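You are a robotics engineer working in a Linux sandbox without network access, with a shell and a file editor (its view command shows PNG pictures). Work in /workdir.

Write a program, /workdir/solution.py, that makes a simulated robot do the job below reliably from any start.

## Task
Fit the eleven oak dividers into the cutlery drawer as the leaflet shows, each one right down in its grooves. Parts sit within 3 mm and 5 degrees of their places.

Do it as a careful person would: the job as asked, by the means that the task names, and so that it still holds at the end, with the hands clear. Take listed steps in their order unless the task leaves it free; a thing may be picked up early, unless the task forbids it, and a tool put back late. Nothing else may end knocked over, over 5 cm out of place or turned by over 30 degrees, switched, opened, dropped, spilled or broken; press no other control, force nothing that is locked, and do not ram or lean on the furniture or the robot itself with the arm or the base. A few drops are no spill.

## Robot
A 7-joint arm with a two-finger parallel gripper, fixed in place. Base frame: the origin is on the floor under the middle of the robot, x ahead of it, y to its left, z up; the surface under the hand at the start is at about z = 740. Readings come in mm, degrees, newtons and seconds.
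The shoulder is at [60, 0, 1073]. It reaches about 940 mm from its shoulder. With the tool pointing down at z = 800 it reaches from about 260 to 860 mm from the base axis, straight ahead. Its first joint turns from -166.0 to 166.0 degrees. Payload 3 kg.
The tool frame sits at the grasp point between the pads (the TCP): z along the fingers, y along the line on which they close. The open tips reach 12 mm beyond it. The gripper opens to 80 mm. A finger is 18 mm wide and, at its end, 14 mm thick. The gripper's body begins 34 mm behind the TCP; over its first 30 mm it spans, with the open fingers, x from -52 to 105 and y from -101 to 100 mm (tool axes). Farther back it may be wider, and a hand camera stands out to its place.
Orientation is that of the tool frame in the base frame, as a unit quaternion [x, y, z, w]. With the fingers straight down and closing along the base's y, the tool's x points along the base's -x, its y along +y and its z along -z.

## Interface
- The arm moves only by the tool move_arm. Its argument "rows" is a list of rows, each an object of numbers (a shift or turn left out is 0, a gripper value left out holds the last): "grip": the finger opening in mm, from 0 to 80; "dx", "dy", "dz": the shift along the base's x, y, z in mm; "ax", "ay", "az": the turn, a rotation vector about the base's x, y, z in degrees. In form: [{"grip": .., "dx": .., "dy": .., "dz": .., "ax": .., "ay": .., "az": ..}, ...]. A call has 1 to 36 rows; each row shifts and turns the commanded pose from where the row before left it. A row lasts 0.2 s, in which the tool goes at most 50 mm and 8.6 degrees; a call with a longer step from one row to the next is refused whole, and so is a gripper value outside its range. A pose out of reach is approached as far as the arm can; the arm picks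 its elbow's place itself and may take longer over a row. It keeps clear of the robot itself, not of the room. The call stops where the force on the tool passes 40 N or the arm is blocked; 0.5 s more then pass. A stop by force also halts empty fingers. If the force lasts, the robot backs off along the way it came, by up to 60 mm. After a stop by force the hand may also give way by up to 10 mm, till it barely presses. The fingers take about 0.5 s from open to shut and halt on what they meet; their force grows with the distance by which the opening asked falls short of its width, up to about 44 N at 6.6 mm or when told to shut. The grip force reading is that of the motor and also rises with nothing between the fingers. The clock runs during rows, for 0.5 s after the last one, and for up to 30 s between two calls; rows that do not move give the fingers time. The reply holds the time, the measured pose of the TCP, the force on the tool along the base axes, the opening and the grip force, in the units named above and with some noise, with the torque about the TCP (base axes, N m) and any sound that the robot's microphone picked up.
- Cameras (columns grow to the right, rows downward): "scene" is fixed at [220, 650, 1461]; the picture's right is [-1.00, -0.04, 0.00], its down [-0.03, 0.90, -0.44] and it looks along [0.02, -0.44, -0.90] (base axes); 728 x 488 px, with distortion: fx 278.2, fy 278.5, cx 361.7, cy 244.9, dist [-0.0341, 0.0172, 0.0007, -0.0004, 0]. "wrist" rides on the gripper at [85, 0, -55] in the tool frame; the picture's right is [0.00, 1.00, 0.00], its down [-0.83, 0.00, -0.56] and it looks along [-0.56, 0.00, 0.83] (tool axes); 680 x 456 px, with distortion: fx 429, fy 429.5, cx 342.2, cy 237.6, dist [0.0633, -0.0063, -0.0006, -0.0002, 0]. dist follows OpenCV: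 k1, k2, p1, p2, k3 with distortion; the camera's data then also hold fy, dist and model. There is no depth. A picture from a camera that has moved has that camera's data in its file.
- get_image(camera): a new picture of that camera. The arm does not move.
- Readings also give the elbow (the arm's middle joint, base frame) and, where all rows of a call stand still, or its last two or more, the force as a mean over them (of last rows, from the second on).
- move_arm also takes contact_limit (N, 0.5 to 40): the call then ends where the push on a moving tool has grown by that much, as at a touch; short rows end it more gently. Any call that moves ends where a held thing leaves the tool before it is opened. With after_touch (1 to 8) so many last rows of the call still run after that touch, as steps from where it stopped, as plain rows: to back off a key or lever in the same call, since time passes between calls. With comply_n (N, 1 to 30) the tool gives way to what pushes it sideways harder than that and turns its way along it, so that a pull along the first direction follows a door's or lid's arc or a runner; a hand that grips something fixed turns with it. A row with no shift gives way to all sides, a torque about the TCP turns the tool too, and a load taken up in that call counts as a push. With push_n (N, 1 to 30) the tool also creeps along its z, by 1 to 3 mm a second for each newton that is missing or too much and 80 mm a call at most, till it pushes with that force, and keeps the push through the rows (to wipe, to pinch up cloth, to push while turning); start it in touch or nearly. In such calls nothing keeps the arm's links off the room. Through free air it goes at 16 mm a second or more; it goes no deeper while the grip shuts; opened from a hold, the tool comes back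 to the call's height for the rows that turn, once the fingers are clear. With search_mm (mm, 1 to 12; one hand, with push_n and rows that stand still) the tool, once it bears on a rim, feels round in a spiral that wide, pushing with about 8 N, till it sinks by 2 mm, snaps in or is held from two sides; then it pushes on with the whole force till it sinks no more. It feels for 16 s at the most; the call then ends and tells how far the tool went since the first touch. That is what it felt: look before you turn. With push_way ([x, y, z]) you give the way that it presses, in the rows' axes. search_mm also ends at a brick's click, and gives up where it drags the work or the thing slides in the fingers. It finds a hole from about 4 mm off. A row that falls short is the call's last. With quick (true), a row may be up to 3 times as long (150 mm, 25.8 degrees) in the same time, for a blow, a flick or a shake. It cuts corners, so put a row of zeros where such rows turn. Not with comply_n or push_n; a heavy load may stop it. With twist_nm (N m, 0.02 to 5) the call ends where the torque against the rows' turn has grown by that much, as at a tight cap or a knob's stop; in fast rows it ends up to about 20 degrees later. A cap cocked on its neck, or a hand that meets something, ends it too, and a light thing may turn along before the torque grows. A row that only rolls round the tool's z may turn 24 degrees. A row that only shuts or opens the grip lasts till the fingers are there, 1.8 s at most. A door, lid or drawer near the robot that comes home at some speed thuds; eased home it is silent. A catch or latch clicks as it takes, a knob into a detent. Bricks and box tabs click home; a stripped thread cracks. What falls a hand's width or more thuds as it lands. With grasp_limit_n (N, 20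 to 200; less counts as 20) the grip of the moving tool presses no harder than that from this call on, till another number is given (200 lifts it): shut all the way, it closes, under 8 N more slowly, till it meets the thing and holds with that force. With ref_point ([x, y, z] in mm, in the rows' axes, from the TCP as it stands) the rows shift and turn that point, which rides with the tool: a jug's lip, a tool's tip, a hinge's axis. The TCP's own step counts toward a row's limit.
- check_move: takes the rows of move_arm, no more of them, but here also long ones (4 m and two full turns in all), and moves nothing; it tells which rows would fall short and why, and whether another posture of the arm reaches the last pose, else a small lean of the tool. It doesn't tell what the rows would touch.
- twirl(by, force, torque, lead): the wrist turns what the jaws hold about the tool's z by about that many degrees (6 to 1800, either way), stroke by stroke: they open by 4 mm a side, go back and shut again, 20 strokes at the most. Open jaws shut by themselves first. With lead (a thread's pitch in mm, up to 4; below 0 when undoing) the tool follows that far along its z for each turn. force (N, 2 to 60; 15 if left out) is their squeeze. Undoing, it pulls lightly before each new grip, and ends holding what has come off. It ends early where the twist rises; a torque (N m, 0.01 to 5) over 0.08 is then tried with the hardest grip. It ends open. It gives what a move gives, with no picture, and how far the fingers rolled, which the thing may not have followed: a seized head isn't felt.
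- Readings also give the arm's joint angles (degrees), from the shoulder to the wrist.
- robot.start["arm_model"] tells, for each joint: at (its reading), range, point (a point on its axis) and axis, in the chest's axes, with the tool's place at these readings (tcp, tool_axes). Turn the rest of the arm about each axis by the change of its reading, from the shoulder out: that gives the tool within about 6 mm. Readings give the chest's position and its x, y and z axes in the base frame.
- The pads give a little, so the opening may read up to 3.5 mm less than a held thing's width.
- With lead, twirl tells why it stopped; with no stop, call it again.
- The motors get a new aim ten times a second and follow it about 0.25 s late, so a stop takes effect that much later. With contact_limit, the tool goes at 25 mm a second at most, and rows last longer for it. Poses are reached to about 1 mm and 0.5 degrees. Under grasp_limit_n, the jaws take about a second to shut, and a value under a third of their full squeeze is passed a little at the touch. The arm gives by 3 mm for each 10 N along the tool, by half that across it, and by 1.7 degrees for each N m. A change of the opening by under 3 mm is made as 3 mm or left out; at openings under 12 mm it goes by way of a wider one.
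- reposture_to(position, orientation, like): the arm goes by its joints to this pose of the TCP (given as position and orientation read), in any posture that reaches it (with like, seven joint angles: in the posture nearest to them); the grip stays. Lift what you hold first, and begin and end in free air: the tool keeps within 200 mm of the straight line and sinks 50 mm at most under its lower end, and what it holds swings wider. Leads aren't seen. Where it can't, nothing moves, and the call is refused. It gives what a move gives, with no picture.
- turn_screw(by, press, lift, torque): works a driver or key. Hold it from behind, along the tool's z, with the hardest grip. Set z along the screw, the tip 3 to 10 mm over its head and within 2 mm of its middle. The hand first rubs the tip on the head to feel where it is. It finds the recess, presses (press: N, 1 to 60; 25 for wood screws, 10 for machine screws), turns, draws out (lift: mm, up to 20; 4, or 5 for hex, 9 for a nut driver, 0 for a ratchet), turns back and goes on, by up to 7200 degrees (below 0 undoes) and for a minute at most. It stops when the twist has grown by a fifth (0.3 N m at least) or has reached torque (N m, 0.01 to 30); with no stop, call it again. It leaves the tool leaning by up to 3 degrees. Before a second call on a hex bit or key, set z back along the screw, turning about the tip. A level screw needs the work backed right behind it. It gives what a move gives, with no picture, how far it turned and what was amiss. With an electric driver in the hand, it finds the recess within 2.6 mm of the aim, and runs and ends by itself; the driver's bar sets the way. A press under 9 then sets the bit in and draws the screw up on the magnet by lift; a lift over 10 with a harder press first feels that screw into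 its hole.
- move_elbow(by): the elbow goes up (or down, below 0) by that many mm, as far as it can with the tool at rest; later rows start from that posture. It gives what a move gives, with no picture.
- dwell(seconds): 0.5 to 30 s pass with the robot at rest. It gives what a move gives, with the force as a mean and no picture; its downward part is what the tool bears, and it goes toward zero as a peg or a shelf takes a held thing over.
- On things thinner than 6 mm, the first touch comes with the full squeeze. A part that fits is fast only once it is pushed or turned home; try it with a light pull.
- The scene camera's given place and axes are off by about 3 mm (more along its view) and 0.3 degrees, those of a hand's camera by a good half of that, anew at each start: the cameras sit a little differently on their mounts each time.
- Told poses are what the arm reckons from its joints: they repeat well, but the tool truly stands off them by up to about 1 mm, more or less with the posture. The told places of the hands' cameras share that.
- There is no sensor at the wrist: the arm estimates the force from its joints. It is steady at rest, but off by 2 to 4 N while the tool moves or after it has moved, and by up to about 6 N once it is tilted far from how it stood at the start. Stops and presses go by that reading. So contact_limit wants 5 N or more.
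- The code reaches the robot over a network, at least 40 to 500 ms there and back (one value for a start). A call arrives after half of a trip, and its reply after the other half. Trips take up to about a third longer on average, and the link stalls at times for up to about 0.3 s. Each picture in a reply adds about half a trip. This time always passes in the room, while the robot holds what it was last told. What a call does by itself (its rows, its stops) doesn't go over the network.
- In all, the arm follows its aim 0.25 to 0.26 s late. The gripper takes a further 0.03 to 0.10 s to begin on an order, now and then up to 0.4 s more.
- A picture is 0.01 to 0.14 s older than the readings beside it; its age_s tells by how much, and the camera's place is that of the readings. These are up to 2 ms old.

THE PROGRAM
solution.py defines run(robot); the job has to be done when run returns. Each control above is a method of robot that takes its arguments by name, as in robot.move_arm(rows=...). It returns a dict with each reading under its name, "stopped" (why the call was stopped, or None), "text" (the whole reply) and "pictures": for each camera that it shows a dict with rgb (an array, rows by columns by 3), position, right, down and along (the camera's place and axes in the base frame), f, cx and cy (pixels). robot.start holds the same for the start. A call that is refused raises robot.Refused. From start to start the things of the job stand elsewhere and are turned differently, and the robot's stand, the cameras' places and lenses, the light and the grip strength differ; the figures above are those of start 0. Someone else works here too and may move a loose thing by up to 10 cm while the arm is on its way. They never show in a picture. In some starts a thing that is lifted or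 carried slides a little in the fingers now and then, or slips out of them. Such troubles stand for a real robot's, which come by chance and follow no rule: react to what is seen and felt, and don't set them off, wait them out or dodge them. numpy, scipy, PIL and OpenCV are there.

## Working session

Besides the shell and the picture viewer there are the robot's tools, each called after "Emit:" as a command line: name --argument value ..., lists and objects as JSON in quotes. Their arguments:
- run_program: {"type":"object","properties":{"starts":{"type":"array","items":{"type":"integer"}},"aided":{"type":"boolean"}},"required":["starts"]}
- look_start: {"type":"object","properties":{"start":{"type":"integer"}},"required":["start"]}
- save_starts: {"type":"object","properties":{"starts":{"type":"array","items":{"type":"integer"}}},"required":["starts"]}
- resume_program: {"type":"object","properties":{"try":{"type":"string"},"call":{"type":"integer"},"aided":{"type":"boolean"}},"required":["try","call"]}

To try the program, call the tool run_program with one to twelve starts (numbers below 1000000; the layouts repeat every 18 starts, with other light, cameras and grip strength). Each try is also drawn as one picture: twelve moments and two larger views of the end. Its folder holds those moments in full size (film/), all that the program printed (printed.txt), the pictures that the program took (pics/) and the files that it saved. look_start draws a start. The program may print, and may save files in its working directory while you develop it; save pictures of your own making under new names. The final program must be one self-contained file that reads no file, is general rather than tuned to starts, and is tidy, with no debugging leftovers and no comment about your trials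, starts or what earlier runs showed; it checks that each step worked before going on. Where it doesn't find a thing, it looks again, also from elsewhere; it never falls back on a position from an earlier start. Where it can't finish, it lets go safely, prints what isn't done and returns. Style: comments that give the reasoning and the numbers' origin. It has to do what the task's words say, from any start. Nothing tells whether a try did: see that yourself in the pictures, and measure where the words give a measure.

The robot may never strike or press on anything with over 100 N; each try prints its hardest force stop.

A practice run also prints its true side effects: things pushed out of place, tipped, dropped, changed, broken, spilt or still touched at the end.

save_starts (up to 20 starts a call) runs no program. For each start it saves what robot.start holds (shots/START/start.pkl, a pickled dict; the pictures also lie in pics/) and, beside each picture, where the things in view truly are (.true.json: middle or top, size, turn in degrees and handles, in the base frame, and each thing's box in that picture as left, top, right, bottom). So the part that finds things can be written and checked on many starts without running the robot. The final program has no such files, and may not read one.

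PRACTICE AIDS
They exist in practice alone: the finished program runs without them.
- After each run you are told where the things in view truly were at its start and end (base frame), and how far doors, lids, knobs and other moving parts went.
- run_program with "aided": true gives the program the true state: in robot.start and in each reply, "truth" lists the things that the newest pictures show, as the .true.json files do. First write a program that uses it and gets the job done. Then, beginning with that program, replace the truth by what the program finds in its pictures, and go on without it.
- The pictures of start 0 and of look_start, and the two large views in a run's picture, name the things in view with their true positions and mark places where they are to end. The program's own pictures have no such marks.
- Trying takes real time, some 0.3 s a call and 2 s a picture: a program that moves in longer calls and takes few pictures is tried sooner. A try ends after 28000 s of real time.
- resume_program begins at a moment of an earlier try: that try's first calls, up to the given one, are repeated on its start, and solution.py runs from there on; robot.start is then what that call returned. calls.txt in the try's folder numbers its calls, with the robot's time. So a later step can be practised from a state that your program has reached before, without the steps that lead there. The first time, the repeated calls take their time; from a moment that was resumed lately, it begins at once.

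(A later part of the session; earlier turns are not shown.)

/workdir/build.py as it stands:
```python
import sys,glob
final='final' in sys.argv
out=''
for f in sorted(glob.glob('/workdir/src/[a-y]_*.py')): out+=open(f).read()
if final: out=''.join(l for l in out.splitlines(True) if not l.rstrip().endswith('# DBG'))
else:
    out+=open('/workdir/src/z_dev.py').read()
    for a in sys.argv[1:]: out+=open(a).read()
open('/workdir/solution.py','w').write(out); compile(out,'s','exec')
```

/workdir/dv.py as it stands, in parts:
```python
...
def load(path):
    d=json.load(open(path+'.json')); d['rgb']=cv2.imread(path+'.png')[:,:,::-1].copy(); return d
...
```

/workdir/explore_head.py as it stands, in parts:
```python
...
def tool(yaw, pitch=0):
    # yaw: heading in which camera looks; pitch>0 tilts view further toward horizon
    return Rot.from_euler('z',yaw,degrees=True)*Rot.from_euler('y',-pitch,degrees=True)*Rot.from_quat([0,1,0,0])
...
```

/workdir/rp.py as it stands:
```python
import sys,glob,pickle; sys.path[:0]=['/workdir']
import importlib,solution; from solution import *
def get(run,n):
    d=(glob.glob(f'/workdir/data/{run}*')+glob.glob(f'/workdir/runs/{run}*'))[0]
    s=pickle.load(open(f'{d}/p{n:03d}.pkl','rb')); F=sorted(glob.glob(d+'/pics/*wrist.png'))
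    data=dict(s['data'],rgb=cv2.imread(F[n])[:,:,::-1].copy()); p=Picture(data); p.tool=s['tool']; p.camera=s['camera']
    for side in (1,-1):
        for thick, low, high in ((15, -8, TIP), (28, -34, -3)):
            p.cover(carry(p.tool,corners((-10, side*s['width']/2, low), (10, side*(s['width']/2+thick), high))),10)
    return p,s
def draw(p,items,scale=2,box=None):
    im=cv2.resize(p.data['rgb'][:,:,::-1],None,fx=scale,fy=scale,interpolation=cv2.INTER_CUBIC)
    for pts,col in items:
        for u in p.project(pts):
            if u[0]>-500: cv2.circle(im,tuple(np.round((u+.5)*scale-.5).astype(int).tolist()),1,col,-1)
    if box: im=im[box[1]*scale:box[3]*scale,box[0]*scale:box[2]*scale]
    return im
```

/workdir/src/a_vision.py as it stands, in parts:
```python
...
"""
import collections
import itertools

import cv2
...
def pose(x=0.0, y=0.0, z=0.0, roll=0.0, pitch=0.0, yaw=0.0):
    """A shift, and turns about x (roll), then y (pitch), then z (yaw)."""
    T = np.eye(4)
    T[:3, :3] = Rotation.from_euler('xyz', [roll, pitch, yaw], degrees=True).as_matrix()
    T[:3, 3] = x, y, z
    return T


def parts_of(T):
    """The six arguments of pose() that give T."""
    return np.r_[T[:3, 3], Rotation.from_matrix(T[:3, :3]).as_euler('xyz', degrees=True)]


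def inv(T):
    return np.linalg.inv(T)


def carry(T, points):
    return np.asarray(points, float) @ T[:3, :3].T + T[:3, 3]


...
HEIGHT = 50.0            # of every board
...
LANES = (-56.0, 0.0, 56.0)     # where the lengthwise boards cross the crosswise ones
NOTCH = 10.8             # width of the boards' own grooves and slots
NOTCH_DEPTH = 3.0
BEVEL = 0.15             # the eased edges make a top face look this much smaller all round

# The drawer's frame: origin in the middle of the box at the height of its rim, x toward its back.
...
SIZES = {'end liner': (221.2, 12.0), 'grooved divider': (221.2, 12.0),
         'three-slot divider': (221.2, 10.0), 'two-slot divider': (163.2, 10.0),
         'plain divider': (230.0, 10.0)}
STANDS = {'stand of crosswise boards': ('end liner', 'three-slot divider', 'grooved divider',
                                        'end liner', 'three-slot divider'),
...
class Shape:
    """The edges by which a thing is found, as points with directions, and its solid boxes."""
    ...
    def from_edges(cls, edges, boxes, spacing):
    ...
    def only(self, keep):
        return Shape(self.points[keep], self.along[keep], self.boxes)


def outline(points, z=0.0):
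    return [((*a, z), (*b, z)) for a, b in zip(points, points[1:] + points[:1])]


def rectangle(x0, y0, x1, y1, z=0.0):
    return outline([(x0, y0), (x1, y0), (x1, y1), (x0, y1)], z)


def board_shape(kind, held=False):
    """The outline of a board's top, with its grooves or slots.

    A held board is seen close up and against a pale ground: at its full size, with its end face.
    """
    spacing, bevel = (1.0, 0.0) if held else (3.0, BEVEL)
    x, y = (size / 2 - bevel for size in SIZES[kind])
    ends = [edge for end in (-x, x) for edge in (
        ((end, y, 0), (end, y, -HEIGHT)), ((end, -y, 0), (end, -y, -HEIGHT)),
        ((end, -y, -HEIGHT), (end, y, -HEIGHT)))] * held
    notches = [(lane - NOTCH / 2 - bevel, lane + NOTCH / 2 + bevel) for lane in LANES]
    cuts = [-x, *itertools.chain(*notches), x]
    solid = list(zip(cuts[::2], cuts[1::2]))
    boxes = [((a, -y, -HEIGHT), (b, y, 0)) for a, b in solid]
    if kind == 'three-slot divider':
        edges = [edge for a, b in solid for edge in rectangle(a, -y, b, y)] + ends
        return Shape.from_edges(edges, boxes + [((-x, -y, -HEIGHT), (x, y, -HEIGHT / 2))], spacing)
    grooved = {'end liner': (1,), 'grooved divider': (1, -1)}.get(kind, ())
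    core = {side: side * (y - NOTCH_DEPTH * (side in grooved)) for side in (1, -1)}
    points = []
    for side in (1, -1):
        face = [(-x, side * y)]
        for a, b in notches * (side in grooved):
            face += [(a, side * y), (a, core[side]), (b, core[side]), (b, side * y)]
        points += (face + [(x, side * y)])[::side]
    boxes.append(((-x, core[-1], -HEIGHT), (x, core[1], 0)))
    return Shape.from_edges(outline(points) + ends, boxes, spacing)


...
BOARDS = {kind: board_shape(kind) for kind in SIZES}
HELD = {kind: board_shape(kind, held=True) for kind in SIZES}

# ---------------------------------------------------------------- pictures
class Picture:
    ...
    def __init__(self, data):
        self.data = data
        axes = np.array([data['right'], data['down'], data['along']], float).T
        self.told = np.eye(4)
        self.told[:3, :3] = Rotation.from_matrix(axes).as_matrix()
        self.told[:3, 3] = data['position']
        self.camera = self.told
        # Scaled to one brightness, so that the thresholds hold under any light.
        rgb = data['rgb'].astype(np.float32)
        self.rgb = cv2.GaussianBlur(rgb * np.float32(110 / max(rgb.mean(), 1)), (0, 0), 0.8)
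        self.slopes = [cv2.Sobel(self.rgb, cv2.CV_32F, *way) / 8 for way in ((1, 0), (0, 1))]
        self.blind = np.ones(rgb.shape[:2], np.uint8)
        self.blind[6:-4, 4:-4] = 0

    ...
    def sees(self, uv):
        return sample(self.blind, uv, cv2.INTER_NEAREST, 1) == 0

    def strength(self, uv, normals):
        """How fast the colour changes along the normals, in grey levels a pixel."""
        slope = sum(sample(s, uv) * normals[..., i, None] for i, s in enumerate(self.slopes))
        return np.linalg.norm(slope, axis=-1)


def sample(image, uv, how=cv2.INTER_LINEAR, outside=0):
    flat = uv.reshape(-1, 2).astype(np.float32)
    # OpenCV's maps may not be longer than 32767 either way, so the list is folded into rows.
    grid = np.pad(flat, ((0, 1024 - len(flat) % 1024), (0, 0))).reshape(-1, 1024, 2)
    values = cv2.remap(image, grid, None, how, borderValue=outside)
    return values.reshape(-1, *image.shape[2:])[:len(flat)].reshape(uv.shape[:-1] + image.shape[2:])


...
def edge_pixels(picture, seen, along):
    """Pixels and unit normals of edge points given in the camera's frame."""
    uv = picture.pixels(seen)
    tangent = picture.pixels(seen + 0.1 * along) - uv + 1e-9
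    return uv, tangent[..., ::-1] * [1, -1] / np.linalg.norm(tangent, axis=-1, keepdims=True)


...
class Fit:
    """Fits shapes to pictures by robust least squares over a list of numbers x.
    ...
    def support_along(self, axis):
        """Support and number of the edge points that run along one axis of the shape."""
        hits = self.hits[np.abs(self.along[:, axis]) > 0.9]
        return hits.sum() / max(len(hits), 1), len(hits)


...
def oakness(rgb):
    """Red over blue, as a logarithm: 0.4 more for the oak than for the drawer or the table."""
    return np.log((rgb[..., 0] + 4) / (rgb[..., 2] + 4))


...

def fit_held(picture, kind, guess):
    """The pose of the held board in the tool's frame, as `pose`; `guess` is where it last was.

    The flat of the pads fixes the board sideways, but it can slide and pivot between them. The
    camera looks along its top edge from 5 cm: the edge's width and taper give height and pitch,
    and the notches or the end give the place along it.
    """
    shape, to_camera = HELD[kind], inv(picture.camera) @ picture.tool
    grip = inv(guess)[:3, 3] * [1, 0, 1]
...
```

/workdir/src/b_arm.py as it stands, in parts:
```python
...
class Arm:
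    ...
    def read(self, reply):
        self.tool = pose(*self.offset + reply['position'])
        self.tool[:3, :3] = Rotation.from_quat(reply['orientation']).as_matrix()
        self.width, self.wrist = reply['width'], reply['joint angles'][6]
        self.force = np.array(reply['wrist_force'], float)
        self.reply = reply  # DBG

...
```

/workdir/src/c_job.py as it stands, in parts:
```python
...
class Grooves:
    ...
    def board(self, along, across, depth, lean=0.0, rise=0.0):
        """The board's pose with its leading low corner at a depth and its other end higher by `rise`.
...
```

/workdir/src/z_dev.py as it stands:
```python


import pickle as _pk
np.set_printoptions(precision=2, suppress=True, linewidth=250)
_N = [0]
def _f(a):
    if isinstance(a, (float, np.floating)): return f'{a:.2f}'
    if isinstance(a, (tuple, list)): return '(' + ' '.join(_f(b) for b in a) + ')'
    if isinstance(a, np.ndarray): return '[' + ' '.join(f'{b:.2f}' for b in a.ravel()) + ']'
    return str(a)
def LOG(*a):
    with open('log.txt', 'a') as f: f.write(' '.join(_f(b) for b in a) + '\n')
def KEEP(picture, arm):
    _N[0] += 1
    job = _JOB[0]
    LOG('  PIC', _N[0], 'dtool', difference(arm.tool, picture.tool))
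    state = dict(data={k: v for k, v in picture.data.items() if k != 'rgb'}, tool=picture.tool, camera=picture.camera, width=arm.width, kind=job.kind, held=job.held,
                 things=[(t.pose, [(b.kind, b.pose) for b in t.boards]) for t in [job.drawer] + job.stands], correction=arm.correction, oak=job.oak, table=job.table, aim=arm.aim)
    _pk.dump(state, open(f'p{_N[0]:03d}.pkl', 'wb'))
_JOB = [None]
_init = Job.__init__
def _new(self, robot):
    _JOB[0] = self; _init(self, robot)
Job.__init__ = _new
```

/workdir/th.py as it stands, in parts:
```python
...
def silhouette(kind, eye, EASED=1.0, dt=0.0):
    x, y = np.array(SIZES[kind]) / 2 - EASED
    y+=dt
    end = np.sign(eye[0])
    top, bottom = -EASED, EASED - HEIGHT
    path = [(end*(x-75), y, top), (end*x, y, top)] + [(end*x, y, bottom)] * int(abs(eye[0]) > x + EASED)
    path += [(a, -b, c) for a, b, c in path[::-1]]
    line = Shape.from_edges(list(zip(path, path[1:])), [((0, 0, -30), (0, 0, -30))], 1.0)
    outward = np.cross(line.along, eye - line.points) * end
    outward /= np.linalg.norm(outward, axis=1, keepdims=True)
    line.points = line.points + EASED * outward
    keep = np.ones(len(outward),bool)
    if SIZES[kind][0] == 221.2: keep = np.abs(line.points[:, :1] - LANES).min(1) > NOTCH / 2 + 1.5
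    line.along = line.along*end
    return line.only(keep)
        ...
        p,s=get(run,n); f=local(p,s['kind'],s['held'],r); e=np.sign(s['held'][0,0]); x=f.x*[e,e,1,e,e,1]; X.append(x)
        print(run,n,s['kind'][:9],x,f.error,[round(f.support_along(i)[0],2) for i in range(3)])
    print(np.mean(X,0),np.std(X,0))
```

```bash
cd /workdir; sed -i 's/outward = np.cross(line.along, eye - line.points) \* end/outward = np.cross(eye - line.points, line.along) * end/; s/\[round(f.support_along(i)\[0\],2) for i in range(3)\]/np.array([f.support_along(i)[0] for i in range(3)])/' th.py; python th.py
```

```text
r 0.5
011 13 end liner [-0.3   0.3  -0.18 -0.16 -0.96 -0.08] [0.1  0.08 0.26 0.09 0.24 0.09] [1.   0.22 0.9 ]
011 18 end liner [-1.01  0.18 -0.57 -0.5  -0.48 -0.13] [0.11 0.08 0.25 0.07 0.23 0.08] [1.   0.78 0.99]
011 23 grooved d [-0.82  0.21 -0.69 -0.5  -0.13 -0.02] [0.09 0.08 0.25 0.07 0.22 0.08] [1. 0. 1.]
011 33 three-slo [-0.35  0.32 -1.25 -0.66 -0.57 -0.14] [0.1  0.08 0.24 0.07 0.19 0.08] [1.   1.   0.95]
011 43 three-slo [-0.67  0.31 -0.41 -0.16  0.01 -0.33] [0.1  0.08 0.31 0.07 0.26 0.08] [0.97 0.   0.97]
012 13 end liner [-0.16  0.23  0.33  0.5  -0.4  -0.21] [0.09 0.09 0.23 0.07 0.19 0.09] [0.92 0.56 0.98]
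012 18 end liner [-0.66 -0.   -0.64  0.75 -0.28 -0.1 ] [0.11 0.08 0.25 0.07 0.22 0.08] [1.   0.22 0.98]
012 23 grooved d [-0.62  0.06 -0.22  0.58 -0.29 -0.16] [0.09 0.08 0.25 0.07 0.22 0.08] [1. 0. 1.]
012 28 three-slo [-0.74  0.26 -1.12 -0.26 -0.57 -0.13] [0.11 0.09 0.24 0.07 0.19 0.09] [1.   1.   0.91]
012 37 three-slo [-0.97  0.28 -1.07 -0.71 -0.44 -0.22] [0.12 0.09 0.29 0.08 0.25 0.1 ] [0.97 1.   0.86]
[-0.63  0.22 -0.58 -0.11 -0.41 -0.15] [0.27 0.1  0.46 0.51 0.26 0.08]
r 1.0
011 13 end liner [ 0.14  0.3   0.48 -0.19 -0.75 -0.08] [0.09 0.08 0.21 0.08 0.19 0.08] [1.   1.   0.93]
011 18 end liner [-0.53  0.18  0.12 -0.51 -0.25 -0.13] [0.1  0.07 0.2  0.07 0.18 0.08] [1.   1.   0.99]
011 23 grooved d [-0.42  0.22 -0.35 -0.51 -0.25 -0.03] [0.09 0.08 0.2  0.07 0.17 0.08] [1. 1. 1.]
011 33 three-slo [ 0.11  0.32 -0.42 -0.62 -0.26 -0.14] [0.1  0.08 0.23 0.07 0.18 0.08] [1.   1.   0.95]
011 43 three-slo [-0.26  0.31 -0.04 -0.17 -0.1  -0.33] [0.1  0.08 0.24 0.07 0.2  0.08] [0.97 1.   0.97]
012 13 end liner [ 0.3   0.24  1.1   0.48 -0.13 -0.22] [0.09 0.09 0.24 0.07 0.21 0.09] [0.96 0.5  0.95]
012 18 end liner [-0.22  0.    0.02  0.77 -0.12 -0.11] [0.1  0.08 0.21 0.07 0.17 0.08] [1.   1.   0.99]
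012 23 grooved d [-0.2   0.06  0.27  0.59 -0.28 -0.17] [0.09 0.08 0.19 0.07 0.17 0.08] [1. 1. 1.]
012 28 three-slo [-0.26  0.25 -0.23 -0.21 -0.23 -0.13] [0.11 0.08 0.24 0.07 0.19 0.09] [1.   1.   0.91]
012 37 three-slo [-0.49  0.28 -0.32 -0.7  -0.21 -0.22] [0.12 0.09 0.25 0.07 0.21 0.1 ] [0.96 1.   0.86]
[-0.18  0.22  0.06 -0.11 -0.26 -0.16] [0.27 0.1  0.44 0.5  0.18 0.08]
r 1.5
011 13 end liner [ 0.63  0.3   1.3  -0.21 -0.4  -0.08] [0.09 0.07 0.2  0.08 0.17 0.08] [1.   1.   0.94]
011 18 end liner [-0.03  0.19  0.97 -0.49  0.1  -0.13] [0.1  0.08 0.21 0.07 0.18 0.08] [1.   1.   0.99]
011 23 grooved d [ 0.06  0.23  0.48 -0.5   0.08 -0.03] [0.08 0.08 0.19 0.07 0.16 0.08] [1.   1.   0.99]
011 33 three-slo [ 0.6   0.32  0.4  -0.58  0.04 -0.16] [0.11 0.08 0.27 0.07 0.22 0.09] [1.   1.   0.92]
011 43 three-slo [ 0.27  0.32  0.89 -0.13  0.29 -0.36] [0.1  0.08 0.24 0.07 0.19 0.09] [0.97 1.   0.99]
012 13 end liner [ 0.66  0.22  1.1   0.5  -0.59 -0.22] [0.1  0.09 0.22 0.08 0.19 0.1 ] [0.93 1.   1.  ]
012 18 end liner [ 0.32 -0.02  0.93  0.75  0.27 -0.09] [0.1  0.08 0.21 0.07 0.18 0.09] [0.99 1.   0.98]
012 23 grooved d [ 0.31  0.06  1.14  0.61  0.11 -0.18] [0.08 0.07 0.19 0.07 0.16 0.08] [1. 1. 1.]
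012 28 three-slo [ 0.26  0.25  0.59 -0.19  0.06 -0.14] [0.12 0.09 0.3  0.08 0.26 0.09] [1.   1.   0.91]
012 37 three-slo [ 0.03  0.27  0.61 -0.67  0.16 -0.23] [0.12 0.09 0.27 0.07 0.22 0.1 ] [0.93 1.   0.88]
[ 0.31  0.21  0.84 -0.09  0.01 -0.16] [0.24 0.11 0.29 0.5  0.27 0.09]
```

```bash
cd /workdir; python - <<'EOF'
import re
s=open('src/a_vision.py').read()
i=s.index('def fit_held(')
s=s[:i]+'''def silhouette(kind, eye, sunk):
    """The outline of a held board's near end as seen from `eye`, less its lowest `sunk` mm.

    The points lie where the lines of sight graze the eased edges. The first and the last edge
    are the long ones of the top.
    """
    x, y = np.array(SIZES[kind]) / 2 - EASED
    end = np.sign(eye[0])
    path = [(end * (x - 75), y, -EASED), (end * x, y, -EASED)]
    path += [(end * x, y, EASED - HEIGHT)] * int(abs(eye[0]) > x + EASED)
    path += [(a, -b, c) for a, b, c in path[::-1]]
    shape = Shape.from_edges(list(zip(path, path[1:])), np.zeros((0, 2, 3)), 1.0)
    outward = np.cross(eye - shape.points, shape.along) * end
    shape.points += EASED * outward / np.linalg.norm(outward, axis=1, keepdims=True)
    notched = (np.abs(shape.points[:, :1] - LANES).min(1) < NOTCH / 2 + 1.5) & (kind in CROSSWISE)
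    return shape.only(~notched & (shape.points[:, 2] > sunk - HEIGHT))


def fit_held(picture, kind, guess, sunk=0.0):
    """The pose of the held board in the tool's frame, as `pose`; `guess` is where it last was.

    The flat of the pads fixes the board sideways, but it can slide and pivot between them. The
    camera looks along its top from 5 cm: the top's width and taper give height and pitch, and
    the end face gives the place along the board.
    """
    to_camera = inv(picture.camera) @ picture.tool
    grip = pose(*inv(guess)[:3, 3] * [1, 0, 1])
    slopes = [cv2.GaussianBlur(slope, (0, 0), 1.2) for slope in picture.slopes]

    def outline_at(T):
        return silhouette(kind, inv(to_camera @ T)[:3, 3], sunk)

    def best(T, shape, weights, *ranges):
        """Of T shifted in x, y, z and pitched about the grip, the pose on the strongest edges."""
        tries = np.array(list(itertools.product(*ranges)), float)
        moves = np.tile(np.eye(4), (len(tries), 1, 1))
        moves[:, :3, 3] = tries[:, :3]
        moves[:, :3, :3] = Rotation.from_rotvec(tries[:, 3:] * [0, 1, 0], degrees=True).as_matrix()
        poses = T @ grip @ moves @ inv(grip)
        seen = to_camera @ poses
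        turn = seen[:, :3, :3].transpose(0, 2, 1)
        uv, normals = edge_pixels(picture, shape.points @ turn + seen[:, None, :3, 3], shape.along @ turn)
        # Capped, so that one glaring edge cannot outweigh the rest; nearer poses win a tie.
        strength = np.minimum(picture.strength(uv, normals, slopes), 7) * picture.sees(uv)
        return poses[(strength @ weights / weights.sum() - 0.02 * np.linalg.norm(tries, axis=1)).argmax()]

    def near(reach, step):
        return np.arange(-reach, reach + 0.01, step)

    shape = outline_at(guess)
    from_grip = np.abs(shape.points[:, 0] - grip[0, 3])
    rails = shape.only((np.abs(shape.along[:, 0]) > 0.9) & (from_grip < 56) & (np.arange(len(from_grip)) % 2 == 0))
    T = best(guess, rails, np.ones(len(rails.points)), [0], near(0.8, 0.2), near(12, 1), near(21, 1.5))
    for slide, shift, tilt in ((near(15, 0.75), near(2, 1), near(4, 1)), (near(1.5, 0.3), near(1, 0.5), near(1, 0.5))):
        shape = outline_at(T)
        shape = shape.only((np.arange(len(shape.points)) % 3 == 0) | (np.abs(shape.along[:, 1]) > 0.9))
        T = best(T, shape, np.ones(len(shape.points)), slide, [0], shift, tilt)

    def place(x):
        return T @ grip @ pose(*x) @ inv(grip)

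    fit = Fit([(picture, outline_at(T))], lambda x: [to_camera @ place(x)], (3, 1, 3, 1, 3, 0.5), (5, 4, 3, 2, 2))
    fit.pose = place(fit.x)
    return fit
'''
s=s.replace('''    def strength(self, uv, normals):
        """How fast the colour changes along the normals, in grey levels a pixel."""
        slope = sum(sample(s, uv) * normals[..., i, None] for i, s in enumerate(self.slopes))''','''    def strength(self, uv, normals, slopes=None):
        """How fast the colour changes along the normals, in grey levels a pixel."""
        slope = sum(sample(s, uv) * normals[..., i, None] for i, s in enumerate(slopes or self.slopes))''')
s=s.replace('''BEVEL = 0.15             # the eased edges make a top face look this much smaller all round
''','''EASED = 1.1              # radius of the boards' edges
BEVEL = 0.15             # from further off, they make a top face look this much smaller all round
''')
s=s.replace('''STANDS = {'stand of cross''','''CROSSWISE = ('end liner', 'grooved divider', 'three-slot divider')
STANDS = {'stand of cross''')
s=s.replace('''def board_shape(kind, held=False):
    """The outline of a board's top, with its grooves or slots.

    A held board is seen close up and against a pale ground: at its full size, with its end face.
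    """
    spacing, bevel = (1.0, 0.0) if held else (3.0, BEVEL)
    x, y = (size / 2 - bevel for size in SIZES[kind])
    ends = [edge for end in (-x, x) for edge in (
        ((end, y, 0), (end, y, -HEIGHT)), ((end, -y, 0), (end, -y, -HEIGHT)),
        ((end, -y, -HEIGHT), (end, y, -HEIGHT)))] * held
    notches = [(lane - NOTCH / 2 - bevel, lane + NOTCH / 2 + bevel) for lane in LANES]''','''def board_shape(kind):
    """The outline of a board's top, with its grooves or slots."""
    x, y = (size / 2 - BEVEL for size in SIZES[kind])
    notches = [(lane - NOTCH / 2 - BEVEL, lane + NOTCH / 2 + BEVEL) for lane in LANES]''')
s=s.replace("rectangle(a, -y, b, y)] + ends","rectangle(a, -y, b, y)]").replace("(x, y, -HEIGHT / 2))], spacing)","(x, y, -HEIGHT / 2))], 3.0)").replace("outline(points) + ends, boxes, spacing)","outline(points), boxes, 3.0)")
s=s.replace("HELD = {kind: board_shape(kind, held=True) for kind in SIZES}\n","")
open('src/a_vision.py','w').write(s)
EOF
python build.py
cat > th.py <<'EOF'
from rp import *
import time
np.set_printoptions(precision=2,suppress=True,linewidth=200)
def states(run):
    d=glob.glob(f'/workdir/data/{run}*')[0]
    return {int(f[-7:-4]):pickle.load(open(f,'rb')) for f in sorted(glob.glob(d+'/p*.pkl'))}
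def rel(a,b):
    g=pose(*inv(a)[:3,3]*[1,0,1]); e=np.sign(a[0,0]); return parts_of(inv(g)@inv(a)@b@g)*[e,e,1,e,e,1]
if __name__=='__main__':
  rng=np.random.default_rng(0)
  for run in sys.argv[1:]:
    for n,s in states(run).items():
        if not s['kind']: continue
        p,s=get(run,n); h=s['held']; t=time.time()
        low=carry(p.tool@h,(0,0,-50))[2]; sunk=max(0,s['things'][0][0][2,3]-low+5)
        if sunk>25: continue
        f=fit_held(p,s['kind'],h,sunk); t=time.time()-t
        g=pose(*inv(h)[:3,3]*[1,0,1]); bad=[]
        for k in range(6):
            d=rng.uniform(-1,1,3)*[10,8,12]
            f2=fit_held(p,s['kind'],f.pose@g@pose(d[0],0,d[1],pitch=d[2])@inv(g),sunk); bad.append(np.abs(rel(f.pose,f2.pose)).max())
        print(run,n,s['kind'][:9],round(sunk),rel(h,f.pose),f.error[[0,2,4]],np.array([f.support_along(i)[0] for i in range(3)]),round(t,2),np.array(bad))
EOF
python th.py 012
```

```text
012 13 end liner 0 [ 0.32  0.25  0.75  0.55 -0.55 -0.24] [0.1  0.28 0.24] [0.93 0.   1.  ] 0.13 [0.03 1.76 0.07 0.07 0.05 0.02]
012 14 end liner 14 [ 0.48  0.64  0.92  0.34  0.16 -0.13] [0.12 0.35 0.36] [1.   0.   0.97] 0.09 [0.17 0.17 0.09 0.04 0.15 0.16]
012 15 end liner 20 [ 0.39  0.67  0.42 -0.16 -0.3  -0.22] [0.14 0.42 0.45] [1.   0.   0.93] 0.08 [0.07 0.24 0.21 0.18 0.17 0.37]
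012 18 end liner 0 [-0.24 -0.35 -2.23  1.2   0.05  0.04] [0.17 0.31 0.31] [0.98 0.86 0.87] 0.1 [0.27 0.33 0.18 0.69 0.18 3.07]
012 19 end liner 15 [-0.3   0.14 -0.71  0.66 -1.45 -0.21] [0.15 0.42 0.46] [1.   0.   0.88] 0.08 [0.02 0.05 0.14 0.06 0.05 0.17]
012 23 grooved d 0 [-0.08  0.09  0.46  0.63 -0.18 -0.2 ] [0.1  0.18 0.16] [1. 1. 1.] 0.09 [0.02 0.02 0.01 0.02 0.01 0.02]
012 24 grooved d 14 [-0.27 -0.09  0.56  1.07 -0.07 -0.07] [0.15 0.39 0.42] [1.  0.  0.8] 0.09 [0.1  0.33 0.04 0.15 0.22 0.09]
012 28 three-slo 0 [-0.17  0.24 -0.08 -0.23 -0.17 -0.12] [0.11 0.25 0.21] [1.   1.   0.91] 0.11 [0.01 0.02 0.01 0.   0.01 0.02]
012 29 three-slo 13 [ 0.12 -0.11 -0.2   0.27  1.75  0.03] [0.12 0.42 0.41] [0.88 0.   0.99] 0.08 [0.1  0.2  3.63 0.1  0.11 3.59]
012 30 three-slo 0 [ 0.69 -0.04  0.48  0.04 -0.18 -0.09] [0.11 0.25 0.19] [1.   1.   0.94] 0.1 [0.01 0.01 0.   0.01 0.   0.  ]
012 31 three-slo 13 [ 1.05 -0.03  0.47 -0.29  1.8  -0.09] [0.12 0.38 0.37] [0.94 0.   0.99] 0.09 [0.11 1.59 0.1  1.48 2.63 0.14]
012 32 three-slo 0 [ 0.63 -0.06  0.28 -0.03 -0.19 -0.01] [0.09 0.26 0.18] [1.   1.   0.94] 0.1 [0.01 5.39 0.01 0.01 6.69 0.02]
012 33 three-slo 13 [ 0.77  0.01 -0.01  0.03  0.5  -0.25] [0.1  0.37 0.33] [0.96 0.   0.96] 0.08 [1.23 4.15 0.14 4.15 1.22 1.26]
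012 37 three-slo 0 [-0.45  0.25 -0.29 -0.76 -0.23 -0.18] [0.12 0.25 0.21] [0.97 1.   0.86] 0.09 [9.27 0.06 0.02 0.02 0.02 0.02]
012 38 three-slo 13 [-0.12 -0.63 -0.18  0.07  1.59 -0.12] [0.1  0.45 0.43] [0.88 0.   0.88] 0.1 [0.03 0.08 0.05 0.05 0.15 8.1 ]
012 39 three-slo 0 [ 1.72 -0.16  0.39  0.55 -0.72  0.3 ] [0.1  0.27 0.21] [0.95 1.   0.98] 0.11 [0.01 0.06 0.04 0.03 0.1  0.06]
012 40 three-slo 11 [ 0.93  0.33  0.29  0.21 -5.03  0.13] [0.15 0.46 0.48] [0.99 0.   0.89] 0.11 [0.21 0.24 0.08 0.05 0.08 0.01]
012 41 three-slo 0 [ 1.19  0.03  1.16 -0.25 -0.29 -0.03] [0.13 0.24 0.22] [0.97 1.   0.93] 0.11 [ 0.01  0.01  0.01  0.02  0.01 10.14]
012 42 three-slo 12 [ 0.53 -0.43  1.41  0.04 -4.68  0.04] [0.15 0.49 0.51] [0.97 0.   0.96] 0.11 [0.05 0.01 0.1  0.31 0.08 0.39]
012 43 three-slo 0 [ 1.14  0.05  0.54 -0.22 -0.65 -0.02] [0.14 0.27 0.26] [0.84 1.   0.9 ] 0.1 [0.09 0.08 0.1  0.15 0.16 0.01]
012 44 three-slo 11 [ 0.78  0.04  1.97  0.07 -3.7   0.02] [0.15 0.45 0.47] [0.96 0.   0.99] 0.11 [0.11 2.85 0.28 2.76 2.74 3.03]
```

```bash
cd /workdir; cat > tv.py <<'EOF'
from th import *
ims=[]
run=sys.argv[1]
for n in map(int,sys.argv[2:]):
    p,s=get(run,n); h=s['held']
    low=carry(p.tool@h,(0,0,-50))[2]; sunk=max(0,s['things'][0][0][2,3]-low+5)
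    f=fit_held(p,s['kind'],h,sunk)
    P=carry(p.tool@f.pose,f.points)
    ims.append(draw(p,[(P[f.hits],(0,255,0)),(P[~f.hits],(0,0,255))],3,(260,0,420,400)))
cv2.imwrite('v/p.jpg',np.hstack(ims),[1,92])
EOF
python tv.py 012 13 18 33 37
```

```text
(no output)
```

View /workdir/v/p.jpg

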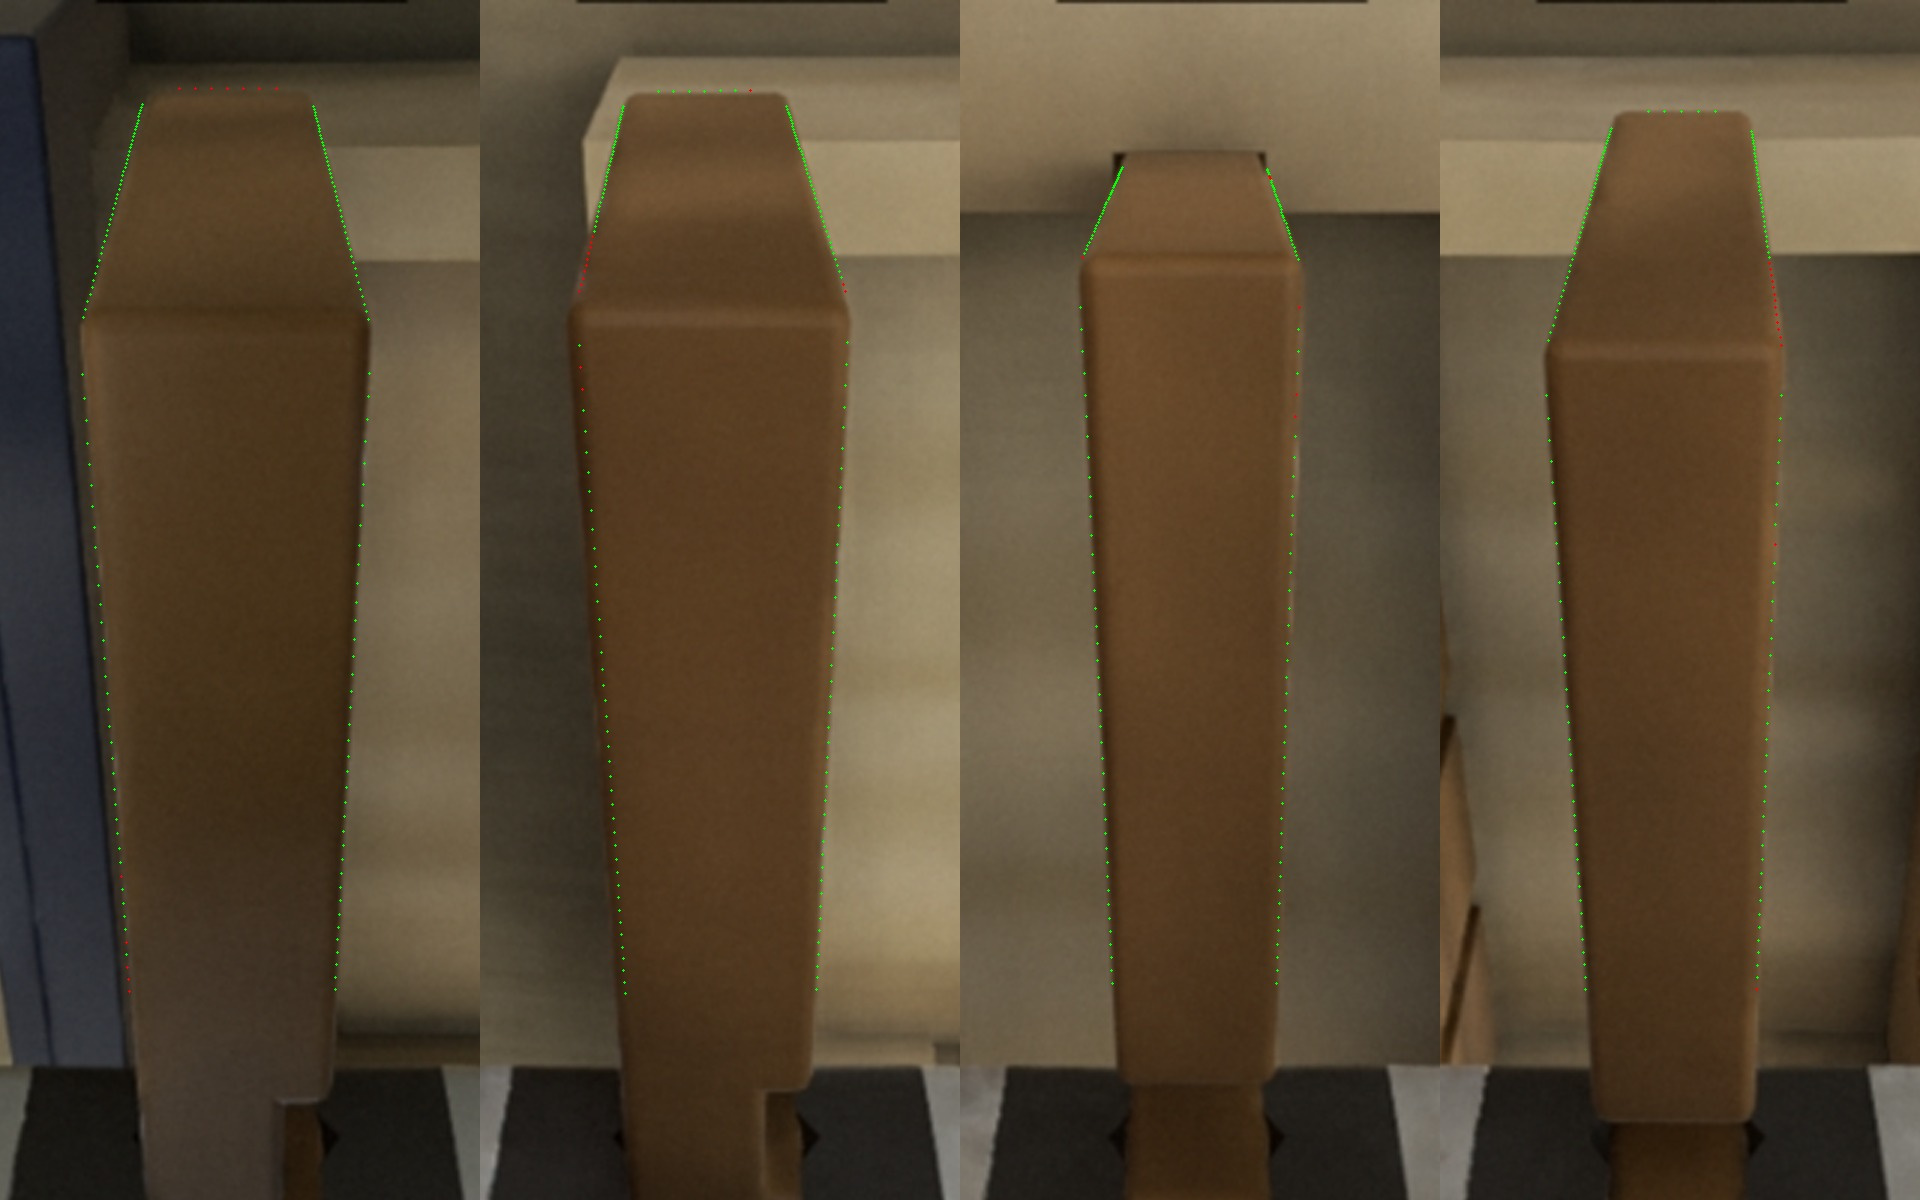

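```bash
cd /workdir; python - <<'EOF'
s=open('src/a_vision.py').read()
s=s.replace('''    def strength(self, uv, normals, slopes=None):
        """How fast the colour changes along the normals, in grey levels a pixel."""
        slope = sum(sample(s, uv) * normals[..., i, None] for i, s in enumerate(slopes or self.slopes))''','''    def by_hue(self, blur):
        """The same picture with its edges taken mostly from hue, which shading does not change."""
        other = copy.copy(self)
        channels = np.stack([HUEGAIN * oakness(self.rgb), LUMGAIN * self.rgb.mean(2)], -1)
        other.slopes = slopes_of(cv2.GaussianBlur(channels, (0, 0), blur))
        return other

    def strength(self, uv, normals):
        """How fast the colour changes along the normals, in grey levels a pixel."""
        slope = sum(sample(s, uv) * normals[..., i, None] for i, s in enumerate(self.slopes))''')
s=s.replace("self.slopes = [cv2.Sobel(self.rgb, cv2.CV_32F, *way) / 8 for way in ((1, 0), (0, 1))]","self.slopes = slopes_of(self.rgb)")
s=s.replace('''def sample(image''','''HUEGAIN, LUMGAIN = 100, 0.3
def slopes_of(image):
    return [cv2.Sobel(image, cv2.CV_32F, *way) / 8 for way in ((1, 0), (0, 1))]


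def sample(image''')
s=s.replace("import collections\n","import collections\nimport copy\n")
s=s.replace("    slopes = [cv2.GaussianBlur(slope, (0, 0), 1.2) for slope in picture.slopes]\n","    blurred, sharp = picture.by_hue(1.5), picture.by_hue(0.5)\n")
s=s.replace("np.minimum(picture.strength(uv, normals, slopes), 7)","np.minimum(blurred.strength(uv, normals), 10)")
s=s.replace("Fit([(picture, outline_at(T))]","Fit([(sharp, outline_at(T))]")
open('src/a_vision.py','w').write(s)
EOF
python build.py; python th.py 012 011
```

```text
012 13 end liner 0 [ 0.18  0.4   3.29 -0.16 -0.08 -0.11] [0.18 0.36 0.37] [1.   0.   0.74] 0.12 [0.16 0.02 0.12 0.13 0.03 0.09]
012 14 end liner 14 [ 0.2   0.49  0.65  0.39 -0.    0.11] [0.14 0.41 0.42] [0.87 0.   0.83] 0.1 [0.08 0.04 0.01 0.04 0.07 0.05]
012 15 end liner 20 [ 0.22  0.47  0.2  -0.19 -0.31  0.07] [0.19 0.49 0.55] [0.91 0.   0.81] 0.1 [0.02 0.02 0.18 0.03 0.13 0.27]
012 18 end liner 0 [-0.38  0.1  -0.47  0.81 -0.2  -0.22] [0.11 0.21 0.18] [1.   1.   0.93] 0.1 [0.02 0.02 0.02 0.02 0.02 0.02]
012 19 end liner 15 [-0.31  0.14 -0.8   0.77 -0.88 -0.22] [0.12 0.4  0.43] [1.   0.   0.95] 0.1 [0.04 0.2  0.11 0.13 0.17 0.06]
012 23 grooved d 0 [-0.25  0.1  -0.19  0.65 -0.1  -0.21] [0.08 0.21 0.18] [1. 1. 1.] 0.11 [0.01 0.01 0.01 0.01 0.01 0.02]
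012 24 grooved d 14 [-0.2  -0.05 -0.11  0.96 -0.09 -0.14] [0.1  0.38 0.39] [1.   0.   0.92] 0.11 [0.02 0.05 0.03 0.05 0.34 0.04]
012 28 three-slo 0 [-0.3   0.2  -0.54 -0.17 -0.13 -0.12] [0.1  0.23 0.19] [1. 1. 1.] 0.12 [0.   0.01 0.   0.   0.01 0.01]
012 29 three-slo 13 [-0.1  -0.19 -1.25  0.33  1.28  0.12] [0.13 0.43 0.44] [1.   0.   0.88] 0.11 [0.11 0.1  4.81 0.15 0.11 0.09]
012 30 three-slo 0 [ 0.56 -0.09  0.01  0.11 -0.13 -0.08] [0.09 0.24 0.18] [1. 1. 1.] 0.11 [0.01 0.02 0.   0.   0.01 0.  ]
012 31 three-slo 13 [ 0.79 -0.04 -1.5   0.24 -0.09 -0.11] [0.15 0.45 0.48] [1.   0.   0.63] 0.1 [0.01 0.04 0.04 0.38 0.41 0.43]
012 32 three-slo 0 [ 0.51 -0.1  -0.15  0.07 -0.18 -0.01] [0.08 0.24 0.16] [1.   1.   0.98] 0.12 [0.   0.   0.02 0.01 0.   0.01]
012 33 three-slo 13 [ 0.63 -0.   -1.67  0.62 -1.1  -0.29] [0.17 0.44 0.46] [1.  0.  0.5] 0.1 [0.24 0.04 0.06 0.03 0.12 0.25]
012 37 three-slo 0 [-0.63  0.2  -0.86 -0.73 -0.23 -0.16] [0.11 0.24 0.2 ] [1. 1. 1.] 0.1 [0.01 0.03 0.01 0.01 0.01 0.01]
012 38 three-slo 13 [-0.43 -0.7  -1.57  0.05  1.21 -0.01] [0.13 0.47 0.48] [1.   0.   0.84] 0.11 [0.21 0.74 0.29 0.26 0.05 0.49]
012 39 three-slo 0 [ 1.45 -0.27 -0.57  0.48 -0.88  0.43] [0.11 0.25 0.2 ] [1. 1. 1.] 0.11 [0.03 0.02 0.01 0.02 0.02 0.02]
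012 40 three-slo 11 [ 1.14  0.34 -0.41  0.12 -5.49  0.05] [0.16 0.46 0.5 ] [1.   0.   0.89] 0.12 [0.25 0.01 0.2  0.05 0.15 0.24]
012 41 three-slo 0 [ 0.99  0.    0.61 -0.22 -0.35 -0.03] [0.13 0.23 0.23] [1.   1.   0.98] 0.11 [0.01 0.   0.01 0.01 0.01 0.02]
012 42 three-slo 12 [ 0.61 -0.43  1.25 -0.02 -4.57 -0.02] [0.15 0.45 0.49] [1.   0.   0.93] 0.11 [0.03 0.15 0.04 0.31 0.04 0.21]
012 43 three-slo 0 [ 1.05  0.06  0.58 -0.14 -0.12 -0.07] [0.13 0.23 0.23] [1. 1. 1.] 0.11 [0.01 0.07 0.01 0.04 0.02 0.02]
012 44 three-slo 11 [ 0.71  0.05  1.49  0.   -3.91 -0.02] [0.16 0.46 0.49] [1.   0.   0.99] 0.11 [0.04 0.   0.28 0.04 0.01 0.05]
011 13 end liner 0 [ 1.97  0.71  5.26 -0.01 -0.73  0.02] [0.2  0.32 0.34] [1.   0.71 0.44] 0.1 [1.64 1.65 0.03 0.06 0.   1.63]
011 14 end liner 13 [-0.45 -0.31  0.77 -0.31 -5.23 -0.14] [0.17 0.45 0.47] [0.92 0.   0.96] 0.1 [0.06 0.31 0.22 0.08 0.14 0.01]
011 15 end liner 18 [-0.82 -0.25  1.61 -0.77 -9.48 -0.02] [0.14 0.5  0.5 ] [0.85 0.   0.97] 0.09 [0.11 0.05 0.29 0.05 0.08 0.09]
011 18 end liner 0 [-0.6   0.23 -0.25 -0.56 -0.2  -0.17] [0.1  0.2  0.17] [1. 1. 1.] 0.11 [0.01 0.01 0.01 0.01 0.01 0.01]
011 19 end liner 11 [-0.74 -0.15 -0.61  0.05 -3.76 -0.31] [0.14 0.37 0.4 ] [1.   0.   0.85] 0.1 [0.02 0.05 0.01 0.02 0.02 0.01]
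011 20 end liner 14 [-1.19 -0.17 -0.23 -0.01 -6.68 -0.3 ] [0.15 0.44 0.47] [1.   0.   0.88] 0.11 [0.02 0.12 0.02 0.03 0.14 0.15]
011 23 grooved d 0 [-0.51  0.21 -0.96 -0.56 -0.25 -0.01] [0.09 0.21 0.18] [1.   1.   0.98] 0.1 [0.   0.01 0.   0.03 0.   0.  ]
011 24 grooved d 0 [-0.42  0.24 -0.69 -0.49 -0.08 -0.07] [0.09 0.19 0.17] [1.   1.   0.91] 0.11 [0.01 0.01 0.01 0.01 0.01 0.01]
011 25 grooved d 0 [-0.47  0.24 -0.86 -0.49 -0.15 -0.08] [0.08 0.21 0.18] [1.   1.   0.97] 0.1 [0.01 0.01 0.01 0.   0.01 0.02]
011 26 grooved d 0 [-0.39  0.23 -0.68 -0.46 -0.07 -0.09] [0.09 0.19 0.16] [1.  1.  0.9] 0.11 [0.01 0.01 0.   0.01 0.01 0.01]
011 27 grooved d 0 [-0.47  0.23 -0.84 -0.45 -0.13 -0.1 ] [0.08 0.21 0.18] [1.   1.   0.99] 0.1 [0.   0.   0.01 0.   0.   0.02]
011 28 grooved d 0 [-0.44  0.25 -0.73 -0.41 -0.15 -0.14] [0.09 0.19 0.17] [1.   1.   0.97] 0.11 [0.   0.   0.01 0.   0.   0.  ]
011 29 grooved d 15 [-0.48 -0.17 -1.05  0.67 -0.19 -0.27] [0.11 0.38 0.4 ] [1.   0.   0.95] 0.1 [0.05 0.08 0.11 0.07 0.16 0.03]
011 33 three-slo 0 [ 0.09  0.27 -0.76 -0.62 -0.17 -0.13] [0.09 0.22 0.18] [1.   1.   0.99] 0.1 [0.01 0.01 0.01 0.04 0.02 0.01]
011 34 three-slo 0 [ 0.15  0.29 -0.23 -0.56 -0.13 -0.17] [0.11 0.24 0.2 ] [0.93 1.   0.82] 0.11 [0.01 0.03 0.01 0.01 0.01 0.01]
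011 35 three-slo 0 [ 0.16  0.26 -0.59 -0.5  -0.12 -0.17] [0.1  0.22 0.18] [1. 1. 1.] 0.1 [0.01 0.01 0.01 0.01 0.01 0.01]
011 36 three-slo 0 [ 0.12  0.26 -0.34 -0.47 -0.22 -0.18] [0.1  0.23 0.19] [0.97 1.   0.9 ] 0.11 [0.01 0.01 0.01 0.01 0.01 0.01]
011 37 three-slo 0 [ 0.11  0.29 -0.71 -0.44 -0.18 -0.21] [0.09 0.22 0.18] [1. 1. 1.] 0.1 [0.02 0.01 0.01 0.01 0.01 0.01]
011 38 three-slo 0 [ 0.09  0.27 -0.4  -0.39 -0.24 -0.2 ] [0.12 0.23 0.2 ] [0.97 1.   0.83] 0.11 [0.01 0.03 0.01 0.03 0.03 0.04]
011 39 three-slo 15 [ 0.07 -0.33 -0.86  0.84  0.01 -0.23] [0.14 0.46 0.49] [1.   0.   0.68] 0.1 [0.53 0.98 0.15 0.14 1.16 0.25]
011 43 three-slo 0 [-0.33  0.22 -0.42 -0.19  0.02 -0.26] [0.1  0.26 0.22] [0.99 1.   1.  ] 0.1 [0.02 0.03 0.04 0.02 0.03 0.08]
011 44 three-slo 11 [-0.68 -0.53 -0.88  0.38 -4.84 -0.09] [0.16 0.47 0.5 ] [1.   0.   0.88] 0.11 [0.19 0.08 0.22 0.07 0.02 0.17]
011 45 three-slo 13 [-0.91 -0.52 -0.3  -0.15 -6.32 -0.02] [0.13 0.47 0.48] [1.   0.   0.93] 0.09 [0.04 0.04 0.35 0.1  0.02 0.07]
```

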